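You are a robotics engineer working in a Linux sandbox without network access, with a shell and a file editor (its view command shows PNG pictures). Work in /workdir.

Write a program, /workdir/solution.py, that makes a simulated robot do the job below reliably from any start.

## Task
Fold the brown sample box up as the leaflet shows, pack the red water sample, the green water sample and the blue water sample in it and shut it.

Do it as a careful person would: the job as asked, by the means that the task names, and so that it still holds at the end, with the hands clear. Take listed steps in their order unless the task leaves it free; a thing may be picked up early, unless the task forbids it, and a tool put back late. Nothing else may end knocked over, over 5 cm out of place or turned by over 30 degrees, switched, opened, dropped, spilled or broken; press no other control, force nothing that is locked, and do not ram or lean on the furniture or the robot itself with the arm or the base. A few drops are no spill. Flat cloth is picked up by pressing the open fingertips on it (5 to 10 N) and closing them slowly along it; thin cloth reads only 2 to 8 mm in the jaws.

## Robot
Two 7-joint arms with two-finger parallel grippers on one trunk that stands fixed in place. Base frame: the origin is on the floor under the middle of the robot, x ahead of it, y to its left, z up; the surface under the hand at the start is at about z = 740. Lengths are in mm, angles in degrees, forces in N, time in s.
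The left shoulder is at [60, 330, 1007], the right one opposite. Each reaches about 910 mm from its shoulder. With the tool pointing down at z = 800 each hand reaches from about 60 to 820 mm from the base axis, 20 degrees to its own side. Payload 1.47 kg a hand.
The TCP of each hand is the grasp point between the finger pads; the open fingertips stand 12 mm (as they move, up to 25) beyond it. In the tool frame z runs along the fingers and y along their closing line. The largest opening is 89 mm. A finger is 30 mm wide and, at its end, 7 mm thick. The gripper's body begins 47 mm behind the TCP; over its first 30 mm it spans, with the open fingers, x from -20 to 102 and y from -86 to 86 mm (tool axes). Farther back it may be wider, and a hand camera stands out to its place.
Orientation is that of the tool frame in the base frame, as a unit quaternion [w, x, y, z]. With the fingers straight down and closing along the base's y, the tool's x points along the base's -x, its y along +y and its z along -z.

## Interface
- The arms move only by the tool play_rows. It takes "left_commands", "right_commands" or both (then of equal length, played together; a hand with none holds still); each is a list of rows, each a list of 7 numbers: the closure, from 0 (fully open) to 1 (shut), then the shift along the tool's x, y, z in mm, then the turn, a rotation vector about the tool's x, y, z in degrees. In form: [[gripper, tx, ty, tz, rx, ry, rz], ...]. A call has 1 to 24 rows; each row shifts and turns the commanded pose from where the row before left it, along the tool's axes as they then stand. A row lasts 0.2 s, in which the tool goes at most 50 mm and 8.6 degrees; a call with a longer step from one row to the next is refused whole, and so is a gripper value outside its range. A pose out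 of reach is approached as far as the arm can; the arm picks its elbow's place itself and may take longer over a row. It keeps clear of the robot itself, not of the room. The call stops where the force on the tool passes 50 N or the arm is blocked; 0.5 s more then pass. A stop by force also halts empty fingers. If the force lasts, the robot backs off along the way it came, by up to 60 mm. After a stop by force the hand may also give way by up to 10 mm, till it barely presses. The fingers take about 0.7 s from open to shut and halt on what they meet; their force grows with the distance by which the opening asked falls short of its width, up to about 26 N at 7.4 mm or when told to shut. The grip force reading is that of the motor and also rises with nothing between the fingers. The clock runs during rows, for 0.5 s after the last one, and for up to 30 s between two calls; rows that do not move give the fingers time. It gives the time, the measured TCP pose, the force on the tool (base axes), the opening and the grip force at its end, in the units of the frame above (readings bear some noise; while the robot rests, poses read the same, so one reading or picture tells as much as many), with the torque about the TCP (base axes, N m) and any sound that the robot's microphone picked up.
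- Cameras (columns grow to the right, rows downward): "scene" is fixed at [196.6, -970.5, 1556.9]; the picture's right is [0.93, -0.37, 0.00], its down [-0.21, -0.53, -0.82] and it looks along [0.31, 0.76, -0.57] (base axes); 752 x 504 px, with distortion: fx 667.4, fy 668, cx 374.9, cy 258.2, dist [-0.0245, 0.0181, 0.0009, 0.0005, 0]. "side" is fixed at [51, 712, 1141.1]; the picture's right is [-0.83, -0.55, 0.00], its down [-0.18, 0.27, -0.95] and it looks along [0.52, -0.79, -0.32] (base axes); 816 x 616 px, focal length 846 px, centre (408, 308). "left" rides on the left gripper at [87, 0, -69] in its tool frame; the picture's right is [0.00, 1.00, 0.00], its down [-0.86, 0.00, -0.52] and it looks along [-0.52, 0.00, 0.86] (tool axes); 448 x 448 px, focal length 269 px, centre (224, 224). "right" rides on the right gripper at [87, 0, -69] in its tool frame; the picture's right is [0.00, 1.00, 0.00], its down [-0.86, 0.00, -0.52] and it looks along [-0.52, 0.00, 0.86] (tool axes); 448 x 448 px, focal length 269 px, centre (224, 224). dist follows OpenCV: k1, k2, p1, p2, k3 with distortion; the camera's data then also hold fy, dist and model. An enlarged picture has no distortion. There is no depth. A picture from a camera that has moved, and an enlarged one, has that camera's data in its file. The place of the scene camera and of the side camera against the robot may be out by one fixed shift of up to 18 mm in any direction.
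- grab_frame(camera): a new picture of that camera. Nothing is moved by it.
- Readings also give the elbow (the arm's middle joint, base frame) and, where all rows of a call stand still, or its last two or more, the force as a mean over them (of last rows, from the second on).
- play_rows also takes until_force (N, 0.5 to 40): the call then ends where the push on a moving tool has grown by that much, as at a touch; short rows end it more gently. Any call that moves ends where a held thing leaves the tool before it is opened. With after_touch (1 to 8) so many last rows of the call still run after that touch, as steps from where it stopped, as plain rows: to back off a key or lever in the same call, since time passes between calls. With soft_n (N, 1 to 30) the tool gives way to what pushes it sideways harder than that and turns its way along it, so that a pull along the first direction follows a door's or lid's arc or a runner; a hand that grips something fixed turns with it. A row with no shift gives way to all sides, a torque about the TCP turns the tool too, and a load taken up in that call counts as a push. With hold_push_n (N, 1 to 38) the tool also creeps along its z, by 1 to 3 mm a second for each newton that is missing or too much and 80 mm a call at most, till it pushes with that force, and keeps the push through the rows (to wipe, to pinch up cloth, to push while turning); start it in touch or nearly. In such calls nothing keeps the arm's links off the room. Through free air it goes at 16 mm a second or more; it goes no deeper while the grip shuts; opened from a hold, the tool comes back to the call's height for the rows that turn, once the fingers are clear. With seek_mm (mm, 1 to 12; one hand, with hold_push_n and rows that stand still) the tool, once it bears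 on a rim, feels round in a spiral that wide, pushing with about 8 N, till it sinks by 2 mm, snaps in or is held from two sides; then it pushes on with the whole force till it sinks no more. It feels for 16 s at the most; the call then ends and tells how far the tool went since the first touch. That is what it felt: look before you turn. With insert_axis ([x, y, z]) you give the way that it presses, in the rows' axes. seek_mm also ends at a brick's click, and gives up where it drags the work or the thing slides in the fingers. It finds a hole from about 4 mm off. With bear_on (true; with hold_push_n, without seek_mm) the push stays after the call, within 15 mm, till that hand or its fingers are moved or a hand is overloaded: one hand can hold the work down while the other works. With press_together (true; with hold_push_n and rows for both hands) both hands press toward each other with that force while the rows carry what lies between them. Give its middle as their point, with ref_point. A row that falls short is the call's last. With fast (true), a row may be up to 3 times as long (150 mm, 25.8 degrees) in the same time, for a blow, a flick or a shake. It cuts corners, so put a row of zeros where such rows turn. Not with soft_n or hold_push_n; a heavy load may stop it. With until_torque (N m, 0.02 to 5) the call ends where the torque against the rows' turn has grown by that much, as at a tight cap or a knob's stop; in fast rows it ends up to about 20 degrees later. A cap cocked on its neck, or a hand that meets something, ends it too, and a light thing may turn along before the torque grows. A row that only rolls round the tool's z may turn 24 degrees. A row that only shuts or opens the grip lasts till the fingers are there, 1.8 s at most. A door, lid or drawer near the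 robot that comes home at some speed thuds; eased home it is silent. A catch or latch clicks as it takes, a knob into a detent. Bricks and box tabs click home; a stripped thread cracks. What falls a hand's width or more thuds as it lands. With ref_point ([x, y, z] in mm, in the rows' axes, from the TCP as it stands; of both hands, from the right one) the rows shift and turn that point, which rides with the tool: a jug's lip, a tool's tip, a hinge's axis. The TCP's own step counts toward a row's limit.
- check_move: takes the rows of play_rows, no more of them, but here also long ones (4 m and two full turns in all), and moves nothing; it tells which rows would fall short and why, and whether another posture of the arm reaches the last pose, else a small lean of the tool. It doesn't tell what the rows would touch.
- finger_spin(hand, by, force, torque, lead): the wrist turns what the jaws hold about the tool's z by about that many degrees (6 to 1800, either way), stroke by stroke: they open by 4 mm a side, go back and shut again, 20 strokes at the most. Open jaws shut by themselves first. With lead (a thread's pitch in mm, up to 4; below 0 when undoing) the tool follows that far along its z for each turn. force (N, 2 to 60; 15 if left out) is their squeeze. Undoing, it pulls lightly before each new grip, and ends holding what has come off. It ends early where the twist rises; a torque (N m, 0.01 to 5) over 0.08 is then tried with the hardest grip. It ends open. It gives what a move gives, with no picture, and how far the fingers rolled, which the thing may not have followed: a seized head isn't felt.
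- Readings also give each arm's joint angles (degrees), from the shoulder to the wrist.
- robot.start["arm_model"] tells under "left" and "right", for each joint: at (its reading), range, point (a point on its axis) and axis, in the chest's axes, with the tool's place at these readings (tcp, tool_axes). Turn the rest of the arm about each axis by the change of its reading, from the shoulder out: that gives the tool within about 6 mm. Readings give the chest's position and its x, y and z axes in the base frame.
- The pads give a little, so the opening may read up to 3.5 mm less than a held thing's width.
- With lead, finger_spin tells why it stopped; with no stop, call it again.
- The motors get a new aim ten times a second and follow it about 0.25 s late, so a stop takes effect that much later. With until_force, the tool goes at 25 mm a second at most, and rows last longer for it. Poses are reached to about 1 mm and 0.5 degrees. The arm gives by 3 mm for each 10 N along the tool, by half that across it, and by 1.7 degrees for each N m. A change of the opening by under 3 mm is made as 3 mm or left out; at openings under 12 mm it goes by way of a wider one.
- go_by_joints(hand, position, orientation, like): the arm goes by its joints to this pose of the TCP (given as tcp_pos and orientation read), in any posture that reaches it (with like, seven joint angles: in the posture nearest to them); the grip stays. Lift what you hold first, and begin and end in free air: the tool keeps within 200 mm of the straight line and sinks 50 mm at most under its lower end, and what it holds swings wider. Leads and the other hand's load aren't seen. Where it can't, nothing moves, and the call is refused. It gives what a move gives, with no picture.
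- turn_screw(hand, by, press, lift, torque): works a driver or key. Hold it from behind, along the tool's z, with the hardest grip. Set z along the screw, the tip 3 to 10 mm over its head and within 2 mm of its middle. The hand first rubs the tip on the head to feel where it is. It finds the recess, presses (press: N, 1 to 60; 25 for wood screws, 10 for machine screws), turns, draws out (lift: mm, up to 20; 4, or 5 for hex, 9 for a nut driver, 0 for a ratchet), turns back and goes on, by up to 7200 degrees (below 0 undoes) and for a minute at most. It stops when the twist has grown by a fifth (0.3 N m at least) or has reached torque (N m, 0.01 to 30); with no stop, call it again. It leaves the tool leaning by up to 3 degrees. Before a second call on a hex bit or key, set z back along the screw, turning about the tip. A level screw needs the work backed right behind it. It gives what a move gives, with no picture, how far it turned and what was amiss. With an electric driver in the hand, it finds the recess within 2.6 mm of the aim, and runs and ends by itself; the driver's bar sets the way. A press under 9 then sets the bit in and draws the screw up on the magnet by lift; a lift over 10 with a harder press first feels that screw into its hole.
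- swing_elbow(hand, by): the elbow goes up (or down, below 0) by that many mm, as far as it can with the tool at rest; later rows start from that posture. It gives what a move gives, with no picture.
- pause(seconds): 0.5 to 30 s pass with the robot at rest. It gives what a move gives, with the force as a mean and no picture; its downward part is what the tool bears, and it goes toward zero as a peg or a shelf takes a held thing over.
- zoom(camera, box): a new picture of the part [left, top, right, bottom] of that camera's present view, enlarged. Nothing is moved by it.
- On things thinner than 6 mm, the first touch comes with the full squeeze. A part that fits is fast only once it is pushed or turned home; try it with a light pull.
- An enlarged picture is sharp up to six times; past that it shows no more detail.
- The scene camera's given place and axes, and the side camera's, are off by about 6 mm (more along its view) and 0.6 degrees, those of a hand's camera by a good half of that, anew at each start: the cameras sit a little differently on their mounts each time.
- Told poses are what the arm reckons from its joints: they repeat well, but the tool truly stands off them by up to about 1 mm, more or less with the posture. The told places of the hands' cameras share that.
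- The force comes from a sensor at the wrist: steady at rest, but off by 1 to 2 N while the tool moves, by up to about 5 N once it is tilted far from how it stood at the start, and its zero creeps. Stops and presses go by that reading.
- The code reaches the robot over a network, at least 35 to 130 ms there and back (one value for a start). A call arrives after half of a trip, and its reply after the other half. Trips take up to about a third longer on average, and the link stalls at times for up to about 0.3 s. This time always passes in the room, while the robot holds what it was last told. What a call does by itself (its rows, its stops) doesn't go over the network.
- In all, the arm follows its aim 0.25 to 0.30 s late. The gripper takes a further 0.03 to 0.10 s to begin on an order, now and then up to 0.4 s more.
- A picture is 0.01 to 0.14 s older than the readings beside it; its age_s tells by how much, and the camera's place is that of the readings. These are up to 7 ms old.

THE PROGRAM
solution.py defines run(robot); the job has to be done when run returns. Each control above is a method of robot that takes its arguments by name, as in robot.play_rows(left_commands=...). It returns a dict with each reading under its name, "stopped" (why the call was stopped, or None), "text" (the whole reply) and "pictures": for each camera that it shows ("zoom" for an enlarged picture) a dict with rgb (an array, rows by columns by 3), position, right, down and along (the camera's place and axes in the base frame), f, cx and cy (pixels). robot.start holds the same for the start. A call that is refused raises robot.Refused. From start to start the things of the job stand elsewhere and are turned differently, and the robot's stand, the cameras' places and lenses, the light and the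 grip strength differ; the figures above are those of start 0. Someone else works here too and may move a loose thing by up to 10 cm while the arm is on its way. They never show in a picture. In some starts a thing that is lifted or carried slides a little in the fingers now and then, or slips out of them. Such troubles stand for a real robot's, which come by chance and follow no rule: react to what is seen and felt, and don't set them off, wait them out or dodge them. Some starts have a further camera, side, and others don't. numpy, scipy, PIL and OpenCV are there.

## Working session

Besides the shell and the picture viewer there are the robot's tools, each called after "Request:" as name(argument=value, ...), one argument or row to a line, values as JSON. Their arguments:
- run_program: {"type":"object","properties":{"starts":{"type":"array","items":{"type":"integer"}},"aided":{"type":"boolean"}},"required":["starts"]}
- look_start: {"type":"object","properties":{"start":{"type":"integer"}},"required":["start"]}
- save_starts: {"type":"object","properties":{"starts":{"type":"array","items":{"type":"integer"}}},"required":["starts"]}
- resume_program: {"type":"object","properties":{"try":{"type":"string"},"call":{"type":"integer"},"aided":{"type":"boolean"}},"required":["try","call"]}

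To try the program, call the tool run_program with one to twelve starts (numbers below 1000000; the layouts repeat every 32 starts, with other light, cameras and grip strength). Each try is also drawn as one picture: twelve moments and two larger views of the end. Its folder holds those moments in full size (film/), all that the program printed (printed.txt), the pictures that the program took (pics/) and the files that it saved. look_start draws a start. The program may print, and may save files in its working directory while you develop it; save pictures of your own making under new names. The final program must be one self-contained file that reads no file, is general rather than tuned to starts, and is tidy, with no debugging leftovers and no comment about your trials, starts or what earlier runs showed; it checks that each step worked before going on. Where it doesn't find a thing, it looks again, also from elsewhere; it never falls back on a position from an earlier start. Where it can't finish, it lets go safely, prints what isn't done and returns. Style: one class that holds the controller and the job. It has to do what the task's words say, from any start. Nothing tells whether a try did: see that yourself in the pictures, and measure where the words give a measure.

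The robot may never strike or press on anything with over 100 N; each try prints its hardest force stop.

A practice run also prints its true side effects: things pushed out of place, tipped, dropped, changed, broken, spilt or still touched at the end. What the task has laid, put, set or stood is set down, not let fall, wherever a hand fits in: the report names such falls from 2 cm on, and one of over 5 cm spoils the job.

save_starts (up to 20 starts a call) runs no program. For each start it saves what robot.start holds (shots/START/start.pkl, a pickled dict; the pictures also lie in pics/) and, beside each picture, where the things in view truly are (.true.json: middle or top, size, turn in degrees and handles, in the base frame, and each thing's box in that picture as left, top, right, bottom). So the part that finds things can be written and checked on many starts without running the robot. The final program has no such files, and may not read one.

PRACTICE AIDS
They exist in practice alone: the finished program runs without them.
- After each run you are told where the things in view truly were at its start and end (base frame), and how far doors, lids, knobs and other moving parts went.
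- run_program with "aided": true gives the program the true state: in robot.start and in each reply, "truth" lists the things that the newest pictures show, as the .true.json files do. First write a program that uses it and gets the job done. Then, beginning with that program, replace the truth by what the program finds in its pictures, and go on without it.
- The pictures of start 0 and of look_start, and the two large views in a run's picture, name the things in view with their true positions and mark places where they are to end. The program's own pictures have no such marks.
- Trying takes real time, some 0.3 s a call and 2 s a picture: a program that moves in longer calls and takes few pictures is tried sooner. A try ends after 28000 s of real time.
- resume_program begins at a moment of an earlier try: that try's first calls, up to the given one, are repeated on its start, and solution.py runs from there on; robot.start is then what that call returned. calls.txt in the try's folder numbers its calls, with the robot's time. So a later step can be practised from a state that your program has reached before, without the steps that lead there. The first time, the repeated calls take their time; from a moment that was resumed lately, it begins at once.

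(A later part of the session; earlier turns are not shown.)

```bash
cd /workdir; ls; wc -l src/*
```

```text
brief.sh
build.py
detail.sh
dev
exp
last.sh
mk.sh
old
pics
pr.sh
runs
shots
solution.py
src
start0
sum.sh
truth.py
  225 src/00_head.py
  352 src/10_arms.py
   56 src/20_box.py
  329 src/25_see.py
  263 src/30_fold.py
  107 src/40_lid.py
  130 src/50_samples.py
   99 src/60_place.py
  178 src/70_job.py
    4 src/90_run.py
 1743 total
```

```bash
cd /workdir; cat src/00_head.py src/10_arms.py
```

```text
"""Folds the sample box, packs the three water samples and shuts it.

Box frame: origin on the table under the middle of the box's floor, x across the blank, y towards the lid, z up.
Lengths are in mm, angles in degrees, forces in N.
"""
import itertools
import re
from contextlib import contextmanager, suppress
from types import SimpleNamespace

import cv2
import numpy as np
from scipy import ndimage, optimize
from scipy.spatial import distance
from scipy.spatial.transform import Rotation

HANDS = ("left", "right")
SHOULDERS = {"left": (60.0, 330.0), "right": (60.0, -330.0)}
UP = np.array([0.0, 0.0, 1.0])
TABLE = 740.0
FULL_OPEN = 88.9
FINGER_HALF, FINGER_THICK = 15.0, 7.0
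HOLD, BITE, SEAT = 28.0, 9.5, 40.0  # forces: holding the blank, catching an edge, seating the tabs
GIVE_ACROSS, GIVE_ALONG = 0.53, 0.3  # mm that a fingertip yields per newton

CARD = 2.6
HALF_X, HALF_Y, WALL = 81.5, 66.5, 43.0
EAR_HINGE = 63.3
LID_HALF, LID_HINGE, FLAP_HINGE = 77.0, 109.6, 232.6
TUCK = 7.0  # how far the flap is pushed beyond its place, for what card and fingers yield
SAMPLE, SAMPLE_LENGTH = 28.0, 75.0
SLOTS = {"red": -45.0, "green": 0.0, "blue": 45.0}
SIDE_GRIP, ANY_GRIP = (0, 180), (0, 90, 180, 270)  # headings of the hand's camera from a held sample's axis
SIDES = {"left": -1, "right": 1}
EARS = [f"{side} {end} ear" for end in ("back", "front") for side in SIDES]
LOCKED = dict.fromkeys(["front wall", "wall top", "inner wall", "left side", "right side", *EARS[2:]], 90.0)  # once the tabs are in

# The steps in their order, named after the panel that they move: the angles at which they leave the creases,
# and the least sum of these angles with which the step counts as done.
FOLDS = {
    **{f"{side} side": ({f"{side} side": 88.0}, 74.0) for side in SIDES},
    **{ear: ({ear: 90.0}, 70.0) for ear in EARS},
    "inner wall": ({"wall top": 12.0, "inner wall": 78.0}, 60.0),
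    "front wall": ({"front wall": 51.0, "wall top": 12.0, "inner wall": 78.0}, 105.0),
    "wall top": ({"front wall": 90.0, "wall top": 90.0, "inner wall": 90.0}, 230.0),
    **{f"{side} wing": ({f"{side} wing": 94.0}, 72.0) for side in SIDES},
    "flap": ({"flap": 54.0}, 36.0),
    "back wall": ({"back wall": 49.0, "lid": 23.0}, 52.0),
    "lid": ({"back wall": 88.0, "lid": 94.0}, 170.0),
}

# Places from which the hands look at a spot: how far ahead of it, how far to their own side, and their heading.
VIEWPOINTS = ((-30, 190, 90), (0, 230, 200), (40, 160, 20))


def blank_panels():
    """Each panel's parent, a point on its crease, the way from the crease to its edge, and its outline when flat."""
    def mirrored(half):
        return half + [(-x, y) for x, y in reversed(half)]

    panels = {
        "floor": (None, (0, 0), (1, 0), mirrored([(81.5, -66.5), (81.5, 66.5)])),
        "front wall": ("floor", (0, -66.5), (0, -1), mirrored([(83, -109.6), (83, -66.5)])),
        "wall top": ("front wall", (0, -109.6), (0, -1), mirrored([(79, -116.5), (79, -109.6)])),
        "inner wall": ("wall top", (0, -116.5), (0, -1),
                       mirrored([(28, -158.5), (28, -161.3), (62, -161.3), (62, -158.5), (76, -158.5), (79, -116.5)])),
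        "back wall": ("floor", (0, 66.5), (0, 1), mirrored([(81.5, 66.5), (81.5, 109.6)])),
        "lid": ("back wall", (0, 109.6), (0, 1), mirrored([(77, 109.6), (77, 232.6)])),
        "flap": ("lid", (0, 232.6), (0, 1), mirrored([(72, 232.6), (61, 267)])),
    }
    for name, s in (("left", -1), ("right", 1)):
        for part, parent, crease, out, outline in (
                ("side", "floor", (81.5, 0), (1, 0), [(81.5, -63.3), (124.5, -63.3), (124.5, 63.3), (81.5, 63.3)]),
                ("front ear", name + " side", (103, -63.3), (0, -1),
                 [(84.5, -119.6), (113, -119.6), (123, -100), (123, -63.3), (84.5, -63.3)]),
                ("back ear", name + " side", (103, 63.3), (0, 1),
                 [(84.5, 63.3), (123, 63.3), (123, 94), (113, 113), (84.5, 113)]),
                ("wing", "lid", (77, 186), (1, 0),
                 [(77, 114), (87, 118.5), (97, 128.5), (107.5, 144), (112, 160), (112, 213), (77, 226)])):
            panels[f"{name} {part}"] = (parent, (s * crease[0], crease[1]), (s * out[0], out[1]),
                                        [(s * x, y) for x, y in outline[::s]])
    return panels


def rim_points(panels):
    """Points along the outlines of the flat panels: the panel's number, the point and the way the outline runs."""
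    rows = []
    for number, (_, _, _, outline) in enumerate(panels.values()):
        corners = np.array(outline, float)
        for a, b in zip(corners, np.roll(corners, -1, axis=0)):
            length = np.linalg.norm(b - a)
            count = int(length / 6)
            rows += [(number, *(a + (b - a) * (k + 0.5) / count), 0, *(b - a) / length, 0) for k in range(count)]
    rows = np.array(rows)
    return rows[:, 0].astype(int), rows[:, 1:4], rows[:, 4:7]


def rim_creases(panels):
    """For each rim point, the number of the panel on whose crease it lies; 0 on a cut edge."""
    creases = np.zeros(len(RIM_PANEL), int)
    for number, (parent, crease, out, _) in list(enumerate(panels.values()))[1:]:
        creases[np.isin(RIM_PANEL, (number, NAMES.index(parent))) & (np.abs((RIM_POINT[:, :2] - crease) @ out) < 0.1)] = number
    return creases


def panel_chart(panels):
    """The flat blank, a cell a millimetre with the origin at (300, 300): each cell's panel number, or -1."""
    chart = np.full((600, 600), -1, np.int16)
    for number, (_, _, _, outline) in enumerate(panels.values()):
        cv2.fillPoly(chart, [np.int32(np.round(outline)) + 300], number)
    return chart


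PANELS = blank_panels()
NAMES = list(PANELS)
RIM_PANEL, RIM_POINT, RIM_WAY = rim_points(PANELS)
RIM_CREASE, CHART = rim_creases(PANELS), panel_chart(PANELS)
# Points round the coloured parts of a lying sample: its label, and the rim of its cap.
SAMPLE_POINTS = np.array([*((x, y, z) for x, z in ((-36, 27.5), (18, 27.5), (18, 0.5), (-16, 0.5)) for y in (-13.5, 13.5)),
                          *((37.5, 11 * np.cos(a), 14 + 11 * np.sin(a)) for a in np.arange(12) * np.pi / 6)])
CELL = 4.0
MAP = np.stack(np.meshgrid(np.arange(120, 1040, CELL), np.arange(-600, 600, CELL)), -1)


class Trouble(Exception):
    """A step that could not be completed."""


def vec(*values):
    return np.array(values, float)


def unit(v):
    return np.asarray(v, float) / np.linalg.norm(v)


def sin(angle):
    return np.sin(np.radians(angle))


def cos(angle):
    return np.cos(np.radians(angle))


def wrap(angle):
    return (angle + 180.0) % 360.0 - 180.0


def heading(v):
    return float(np.degrees(np.arctan2(v[1], v[0])))


def level(angle):
    return vec(cos(angle), sin(angle), 0.0)


def turn(rotvec):
    return Rotation.from_rotvec(rotvec, degrees=True).as_matrix()


def turn_of(matrix):
    return Rotation.from_matrix(matrix).as_rotvec(degrees=True)


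def tool_axes(spin, lean=(0.0, 0.0, 0.0)):
    """Fingers down with the camera towards the heading `spin`, then the wrist leant along the level vector `lean`."""
    x = level(spin)
    return turn(np.cross(UP, lean)) @ np.column_stack([x, np.cross(-UP, x), -UP])


def spin_and_lean(axes):
    side = np.cross(UP, -axes[:, 2])
    size = np.linalg.norm(side)
    tilt = side / size * np.degrees(np.arctan2(size, -axes[2, 2])) if size > 1e-9 else np.zeros(3)
    return heading(turn(-tilt) @ axes[:, 0]), np.cross(tilt, UP)


def tip_reach(opening):
    """How far the fingertips stand beyond the TCP: the fingers swing on 55 mm links."""
    return np.sqrt(55.0 ** 2 - (opening / 2 - 9.0) ** 2) - 30.0


def grip_pose(point, axes, opening, towards=None):
    """The pose that brings the middle between the tips to `point`, or the pad's end of the finger lying `towards`."""
    offset = axes[:, 2] * tip_reach(opening)
    if towards is not None:
        offset = offset + axes[:, 1] * np.sign(axes[:, 1] @ towards) * opening / 2
    return point - offset, axes, opening


def hand_balls(opening):
    """Balls (x, y, z, radius) in the tool frame that cover the hand."""
    half, tip = opening / 2, tip_reach(opening)
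    balls = [(87, 0, -76, 21), (60, 0, -100, 10), (-50, 0, -112, 27), (0, 0, -66, 22), (0, 0, -135, 42),
             (0, 0, -170, 43), (0, 0, -210, 45), (0, 0, -250, 47)]
    for s in (-1, 1):
        balls += [(x, s * (half + 4), tip - 6, 6) for x in (-9, 0, 9)]
        balls += [(x, s * (half + 7), tip - back, 8) for x in (-7, 7) for back in (16, 29)]
        balls += [(0, s * (half + 12), tip - 44, 14), (0, s * (half + 26), tip - 59, 13),
                  (0, s * (44 + 0.66 * half), -50 - 0.2 * half, 13), (0, s * 31, -68, 24), (0, s * 22, -102, 33)]
    return np.array(balls, float)


def pick(image, pixels):
    """The image's values at fractional (column, row) places; zero outside it."""
    return ndimage.map_coordinates(image, [pixels[..., 1], pixels[..., 0]], order=1)


def slope_of(image):
    return np.stack(np.gradient(image)[::-1], -1)


def gap_between(a, b):
    a, b = a.reshape(-1, 4), b.reshape(-1, 4)
    return float((distance.cdist(a[:, :3], b[:, :3]) - a[:, 3:] - b[:, 3]).min())


def outside(polygon, points):
    """How far level points lie outside a convex polygon."""
    return vec(*(-cv2.pointPolygonTest(polygon, (float(x), float(y)), True) for x, y in points))


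class BoxPacker:
    """The controller of both arms, and the job."""

    def __init__(self, robot):
        self.robot, self.reading, self.model = robot, robot.start, robot.start["arm_model"]
        self.chest = vec(*self.reading["chest position"]), np.array(self.reading["chest axes"], float).T
        self.aim = {hand: self.pose(hand) for hand in HANDS}
        self.bearing, self.carrier, self.girth = set(), None, 68.0
        self.table, self.borders, self.leaflet = TABLE, [], None
        self.mounts = {hand: np.zeros(6) for hand in HANDS}
        self.centre, self.yaw, self.angles = vec(500, 0), 0.0, {}
        self.samples, self.packed, self.unseen = {}, set(), []
        self.todo = list(FOLDS)

    # ---- Arm control. A pose is (TCP, tool axes, opening). ----

    def pose(self, hand):
        w, x, y, z = self.reading[hand + "_orientation"]
        return (vec(*self.reading[hand + "_tcp_pos"]), Rotation.from_quat([x, y, z, w]).as_matrix(),
                float(np.clip(self.reading[hand + "_grip_width"], 0.0, FULL_OPEN)))

    def force(self, hand):
        return vec(*self.reading[hand + "_ft_force"])

    def joints(self, hand):
        return vec(*self.reading[hand + "_joint angles"])

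    def resync(self, hand):
        self.aim[hand] = self.pose(hand)[:2] + (self.aim[hand][2],)

    def play(self, tracks, **options):
        """Plays one pose per row for each hand; returns why it was stopped, or None."""
        count = max(map(len, tracks.values()))
        for first in range(0, count, 24):
            commands = {}
            for hand, track in tracks.items():
                rows = []
                for pose in (list(track) + [track[-1]] * (count - len(track)))[first:first + 24]:
                    point, axes, _ = self.aim[hand]
                    closure = np.clip(1 - pose[2] / FULL_OPEN, 0, 1)
                    rows.append([float(v) for v in (closure, *(axes.T @ (pose[0] - point)), *turn_of(axes.T @ pose[1]))])
                    self.aim[hand] = pose
                commands[hand + "_commands"] = rows
            self.reading = self.robot.play_rows(**commands, **options)
            if self.reading["stopped"]:
                row = re.search(r"row (\d+)", self.reading["stopped"])
                self.rows_done = first + (int(row.group(1)) if row else len(rows))
                for hand, track in tracks.items():
                    self.aim[hand] = self.pose(hand)[:2] + (track[min(self.rows_done, len(track)) - 1][2],)
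                return self.reading["stopped"]
        return None

    def stroke(self, hand, track):
        """Plays a track to its end; card may come and go between the fingers on the way."""
        while True:
            track = self.between(self.aim[hand], track[:1]) + list(track[1:])
            stop = self.play({hand: track})
            if stop is None:
                return
            if "held thing" not in stop:
                raise Trouble(f"the {hand} hand is blocked")
            track = track[min(self.rows_done, len(track) - 1):]

    @staticmethod
    def between(start, goals, step=45.0, degrees=8.0):
        """Rows along straight lines from `start` through the goals."""
        track = []
        for goal in goals:
            shift, rotation = goal[0] - start[0], turn_of(start[1].T @ goal[1])
            count = int(np.ceil(max(np.linalg.norm(shift) / step, np.linalg.norm(rotation) / degrees, 1)))
            for k in np.arange(1, count + 1) / count:
                track.append((start[0] + k * shift, start[1] @ turn(k * rotation), start[2] + k * (goal[2] - start[2])))
            start = goal
        return track

    def move(self, hand, goals, step=45.0):
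        self.stroke(hand, self.between(self.aim[hand], goals, step))

    def shifted(self, hand, shift):
        point, axes, opening = self.aim[hand]
        return point + shift, axes, opening

    def set_opening(self, hand, opening):
        self.play({hand: [self.aim[hand][:2] + (opening,)]})

    def wait(self, seconds):
        self.reading = self.robot.pause(seconds=seconds)

    def touch(self, hand, shift, force=3.0, step=2.0):
        """Moves by up to `shift` until something is felt; tells whether it was."""
        before, way = self.force(hand), unit(shift)
        if self.play({hand: self.between(self.aim[hand], [self.shifted(hand, shift)], step)}, until_force=force) is None:
            return False
        give = GIVE_ALONG if abs(way[2]) > 0.7 else GIVE_ACROSS
        self.aim[hand] = self.shifted(hand, way * give * max(0.0, (before - self.force(hand)) @ way))
        return True

    def bear_down(self, hand, force):
        """Presses straight down from just above a surface and keeps pressing."""
        down = [float(v) for v in -self.aim[hand][1][2]]
        for _ in range(3):
            self.play({hand: [self.aim[hand]] * 5}, hold_push_n=force, bear_on=True, insert_axis=down)
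            self.resync(hand)
            self.aim[hand] = self.shifted(hand, -UP * GIVE_ALONG * self.force(hand)[2])
            self.bearing.add(hand)
            if self.force(hand)[2] > 0.7 * force:
                return
        raise Trouble("the holding hand finds nothing to press on")

    def heard(self, sound):
        return sum(line.count(sound) for line in self.reading["text"].splitlines() if line.startswith("heard"))

    def settle(self, hands):
        """In free air the readings show the true commanded pose; tells whether that is where it was meant to be."""
        there = True
        for hand in hands:
            (point, axes, _), (aim, aim_axes, _) = self.pose(hand), self.aim[hand]
            if np.linalg.norm(point - aim) > 1.5 or np.linalg.norm(turn_of(axes.T @ aim_axes)) > 0.8:
                self.resync(hand)
                there = False
        return there

    # ---- Kinematics, for choosing how to hold the hands. ----

    def forward(self, hand, joints):
        """TCP, tool axes, joint points and joint axes for a batch of joint angles."""
        model = self.model[hand]
        count = len(joints)
        rotation, shift = np.tile(self.chest[1], (count, 1, 1)), np.tile(self.chest[0], (count, 1))
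        points, axes = [], []
        for k in range(7):
            point, axis = vec(*model["point"][k]), unit(model["axis"][k])
            points.append(rotation @ point + shift)
            axes.append(rotation @ axis)
            rotation = rotation @ turn(np.outer(joints[:, k] - model["at"][k], axis))
            shift = points[-1] - rotation @ point
        return (rotation @ vec(*model["tcp"]) + shift, rotation @ np.array(model["tool_axes"]).T,
                np.stack(points, 1), np.stack(axes, 1))

    def inverse(self, hand, poses):
        """Elbow-up joint angles for each pose, the joint points, and a margin that is negative out of reach."""
        goal, goal_axes = np.array([p[0] for p in poses]), np.array([p[1] for p in poses])
        model = self.model[hand]
        shoulder = self.chest[0] + self.chest[1] @ model["point"][0]
        sense = np.sign(model["axis"][0][2])
        wrist = goal - 247.0 * goal_axes[:, :, 2] - shoulder
        bearing = np.degrees(np.arctan2(wrist[:, 1], wrist[:, 0]))
        joints = np.tile(vec(0, 10, 0, 110, 0, 60, 0), (len(poses), 1))
        joints[:, 0] = sense * bearing
        seed_axes = self.forward(hand, joints)[1]
        roll = np.einsum("nij,ni->nj", seed_axes, goal_axes[:, :, 0])
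        joints[:, 6] = sense * np.degrees(np.arctan2(roll[:, 1], roll[:, 0]))
        free = [0, 1, 3, 4, 5, 6]
        for _ in range(18):
            tcp, axes, points, joint_axes = self.forward(hand, joints)
            error = np.hstack([goal - tcp, 200 * np.radians(turn_of(goal_axes @ axes.transpose(0, 2, 1)))])
            jacobian = np.concatenate([np.cross(joint_axes, tcp[:, None] - points), 200 * joint_axes], 2)[:, free]
            normal = jacobian @ jacobian.transpose(0, 2, 1) + 100.0 * np.eye(6)
            change = np.degrees(np.linalg.solve(normal, jacobian @ error[:, :, None])[:, :, 0])
            joints[:, free] += change / np.maximum(1, np.abs(change).max(1, keepdims=True) / 25)
        joints[:, 6] = wrap(joints[:, 6])
        limits = np.array(model["range"])
        margin = np.minimum(joints - limits[:, 0], limits[:, 1] - joints).min(1)
        stretch = np.linalg.norm(points[:, 5] - points[:, 1], axis=1)
        margin = np.min([margin, 636.0 - stretch, 8.0 + 0.7 * np.maximum(joints[:, 5], 0.0)], 0)  # a straight wrist may flip
        miss = np.linalg.norm(error, axis=1)
        return joints, points, np.where(miss > 3, -10 - miss, margin)

    def arm_balls(self, pose, points=None):
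        """Balls in the base frame that cover the hand and, given the joint points, the forearm with room to spare."""
        balls = hand_balls(pose[2])
        balls[:, :3] = balls[:, :3] @ pose[1].T + pose[0]
        if points is None:
            return balls
        along = points[3] - points[5]
        bend = points[3] + 77.0 * unit(np.cross(along, np.cross(points[3] - points[1], along)))
        forearm = [*np.linspace(points[5], bend, 6), points[3]]
        return np.vstack([balls, np.column_stack([forearm, np.full(len(forearm), self.girth)])])

    def arm_at(self, hand, pose):
        return self.arm_balls(pose, self.inverse(hand, [pose])[1][0])

    def rate(self, hand, options, obstacles=None):
        """For each option (a list of poses, entered from above): its margin to the arm's limits and to obstacles,
        and the arm's balls over the first pose and at each pose."""
        height = self.headroom()
        options = [[self.raised(option[0], height), *option] for option in options]
        joints, points, margins = self.inverse(hand, [pose for option in options for pose in option])
        rated, first = [], 0
        for option in options:
            part = slice(first, first + len(option))
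            margin = margins[part].min() if np.ptp(joints[part, 6]) < 200 else -10.0
            first, balls = part.stop, None
            if margin > 0:
                balls = np.array([self.arm_balls(pose, p) for pose, p in zip(option, points[part])])
                margin = min(margin, self.room_gap(balls.reshape(-1, 4)))
            if obstacles is not None and margin > 0:
                margin = min(margin, 4 * gap_between(balls, obstacles))
            rated.append((margin, balls))
        return rated

    def efforts(self, hand, options):
        """A small cost for turning the wrist from where it is to the start of each option."""
        return 0.02 * np.abs(self.inverse(hand, [option[0] for option in options])[0][:, 6] - self.joints(hand)[6])

    def choose_one(self, options, obstacles=(), costs=0.0):
        """The best option for either hand while the other one rests, or None."""
        best = None
        for hand, other in (HANDS, HANDS[::-1]):
            rated = self.rate(hand, options, np.vstack([*obstacles, self.arm_at(other, self.rest_pose(other))]))
            for index, ((margin, _), cost) in enumerate(zip(rated, self.efforts(hand, options) + costs)):
                score = min(margin, 20.0) - cost
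                if margin > 0 and (best is None or score > best.score):
                    best = SimpleNamespace(score=score, hand=hand, index=index)
        return best

    def beside(self, hand, options, other, pose):
        """The margin of each option of a hand while the other one stands at `pose`."""
        obstacle = self.arm_at(other, pose)
        return [min(margin, gap_between(balls, obstacle), 25.0) if margin > 0 else margin
                for margin, balls in self.rate(hand, options)]

    def choose_pair(self, step):
        """The best way to share a step between a working hand and a holding hand, or None."""
        best, obstacles = None, self.box_balls()
        for worker, holder in (HANDS, HANDS[::-1]):
            works = self.rate(worker, step.options)
            if max(margin for margin, _ in works) <= 0:
                continue
            costs = self.efforts(holder, step.holds) - [0.2 * opening for (_, _, opening), in step.holds]
            holds = list(zip(self.rate(holder, step.holds, obstacles), costs))
            for index, ((work_margin, work_balls), effort) in enumerate(zip(works, self.efforts(worker, step.options))):
                if work_margin > 0 and step.helps:
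                    work_margin = min(work_margin, max(self.beside(holder, step.helps[index], worker, step.options[index][-1])))
                for hold, ((hold_margin, hold_balls), hold_effort) in enumerate(holds):
                    margin, cost = min(work_margin, hold_margin, 30.0), effort + hold_effort
                    if margin > 0 and (best is None or margin - cost > best.score):
                        margin = min(margin, gap_between(work_balls[0], hold_balls[0]),
                                     gap_between(work_balls[:step.held and step.held + 1], hold_balls[1]))
                        if margin > 0 and (best is None or margin - cost > best.score):
                            best = SimpleNamespace(score=margin - cost, margin=margin, worker=worker, index=index,
                                                   holder=holder, hold=hold, balls=np.vstack([work_balls, hold_balls]))
        return best

    def room_gap(self, balls):
        """How clear the balls are of the leaflet and the table; low fingertips must have the table under them."""
        bottoms = balls[:, 2] - balls[:, 3] - self.table
        return min((self.off_leaflet(balls[:, :3]) - balls[:, 3]).min(), 2 * bottoms[balls[:, 3] > 8].min(),
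                   2 * self.on_table(balls[bottoms < 9]).min(initial=999.0))

    # ---- Travel through free air. ----

    def raised(self, pose, height):
        """The pose lifted until no part of the hand is lower than `height` over the table."""
        balls = self.arm_balls(pose)
        lift = self.table + height - (balls[:, 2] - balls[:, 3]).min()
        return pose[0] + UP * max(lift, 0.0), pose[1], pose[2]

    def flight(self, hand, stops, step, degrees):
        """Rows through the stops, the wrist turning the way round that its last joint allows."""
        rolls = self.inverse(hand, stops)[0][:, 6]
        rolls[0] += 360 * np.round((self.joints(hand)[6] - rolls[0]) / 360)
        sense = -np.sign(self.model[hand]["axis"][0][2])
        track = []
        for a, b, roll in zip(stops, stops[1:], np.diff(rolls)):
            (spin, lean), (end_spin, end_lean) = spin_and_lean(a[1]), spin_and_lean(b[1])
            change = sense * roll + wrap(end_spin - spin - sense * roll)
            rotation = abs(change) + np.linalg.norm(end_lean - lean)
            count = int(np.ceil(max(np.linalg.norm(b[0] - a[0]) / step, rotation / degrees, 1)))
            for k in np.arange(1, count + 1) / count:
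                track.append((a[0] + k * (b[0] - a[0]), tool_axes(spin + k * change, lean + k * (end_lean - lean)), b[2]))
        return track

    def rest_pose(self, hand, like=None):
        side = 1 if hand == "left" else -1
        like = like or self.aim[hand]
        point = vec(300, side * 400, self.table + 280)
        bearing = heading(point[:2] - SHOULDERS[hand])
        spin = bearing + np.clip(wrap(spin_and_lean(like[1])[0] - bearing), -140, 140)
        return point, tool_axes(spin), like[2]

    def lift_off(self, hands, height=None):
        """Lifts the hands straight up."""
        tracks, height = {}, height or self.headroom()
        for hand in hands:
            goal = self.raised(self.aim[hand], height)
            if goal[0][2] > self.aim[hand][0][2] + 1:
                ease = [self.shifted(hand, 12 * UP)] if hand in self.bearing else []
                tracks[hand] = self.between(self.aim[hand], ease + [goal])
        if tracks:
            self.play(tracks)
            self.bearing -= set(tracks)
            self.settle(tracks)

    def travel(self, goals, height=None, gentle=False):
        """Brings the hands over their goals, at least `height` above the table all the way."""
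        height = height or self.headroom()
        self.lift_off(goals, height)
        goals = {hand: self.raised(goal, height) for hand, goal in goals.items()}
        step, degrees = (35.0, 8.0) if gentle else (60.0, 17.0)
        for _ in range(3):
            ways, best = [], None
            for hand in HANDS:
                start, tracks = self.aim[hand], [[self.aim[hand]]]
                if hand in goals:
                    detour = vec(370, -250 * SIDES[hand], self.table + 230), *self.rest_pose(hand, goals[hand])[1:]
                    routes = [[], [detour], [(detour[0], *start[1:]), detour]]
                    tracks = [self.flight(hand, [start, *route, goals[hand]], step, degrees) for route in routes]
                    tracks = [[start] + [self.raised(pose, height) for pose in track] for track in tracks]
                ways.append([])
                for track in tracks:
                    balls = [self.arm_balls(pose, points) for pose, points in zip(track, self.inverse(hand, track)[1])]
                    ways[-1] += [(track[:1] * delay + track[1:], balls[:1] * (delay + 1) + balls[1:]) for delay in (0, 4, 10)]
            for pair in sorted(itertools.product(*ways), key=lambda pair: max(len(track) for track, _ in pair)):
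                gap = self.flight_gap([balls for _, balls in pair])
                if best is None or gap > best[0] + 1:
                    best = gap, {hand: track for hand, (track, _) in zip(HANDS, pair) if hand in goals}
                if gap > 10:
                    break
            if stop := self.play(best[1], **({} if gentle else {"fast": True})):
                raise Trouble(stop)
            if self.settle(goals):
                return
            if not self.untwist(goals):
                self.raise_elbows()
        self.girth += 8.0
        raise Trouble("a hand does not get to its place")

    def raise_elbows(self):
        """The arms let their elbows drift sideways, whereas the plans count on raised ones."""
        for hand in HANDS:
            drift = self.inverse(hand, [self.pose(hand)])[1][0, 3] - self.reading[hand + "_elbow"]
            if np.linalg.norm(drift) > 70 and drift[2] > 5:
                self.reading = self.robot.swing_elbow(hand=hand, by=float(drift[2]))

    def untwist(self, hands):
        """Returns an arm that has wound up its wrist or shoulder to the planned posture; tells whether one had."""
        twisted = [hand for hand in hands if np.abs(self.joints(hand) - self.inverse(hand, [self.pose(hand)])[0][0]).max() > 48]
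        self.lift_off(twisted, self.headroom() + 90)
        for hand in twisted:
            rest = self.rest_pose(hand)
            x, y, z, w = Rotation.from_matrix(rest[1]).as_quat().tolist()
            with suppress(self.robot.Refused):
                self.reading = self.robot.go_by_joints(hand=hand, position=rest[0].tolist(), orientation=[w, x, y, z],
                                                       like=self.inverse(hand, [rest])[0][0].tolist())
            self.resync(hand)
        return bool(twisted)

    def flight_gap(self, ways):
        """The least gap between the arms, and between them and the leaflet, as they fly these ways together."""
        gap = np.inf
        for k in range(max(map(len, ways))):
            a, b = (way[min(k, len(way) - 1)] for way in ways)
            gap = min(gap, gap_between(a, b), self.room_gap(a), self.room_gap(b))
        return gap
```

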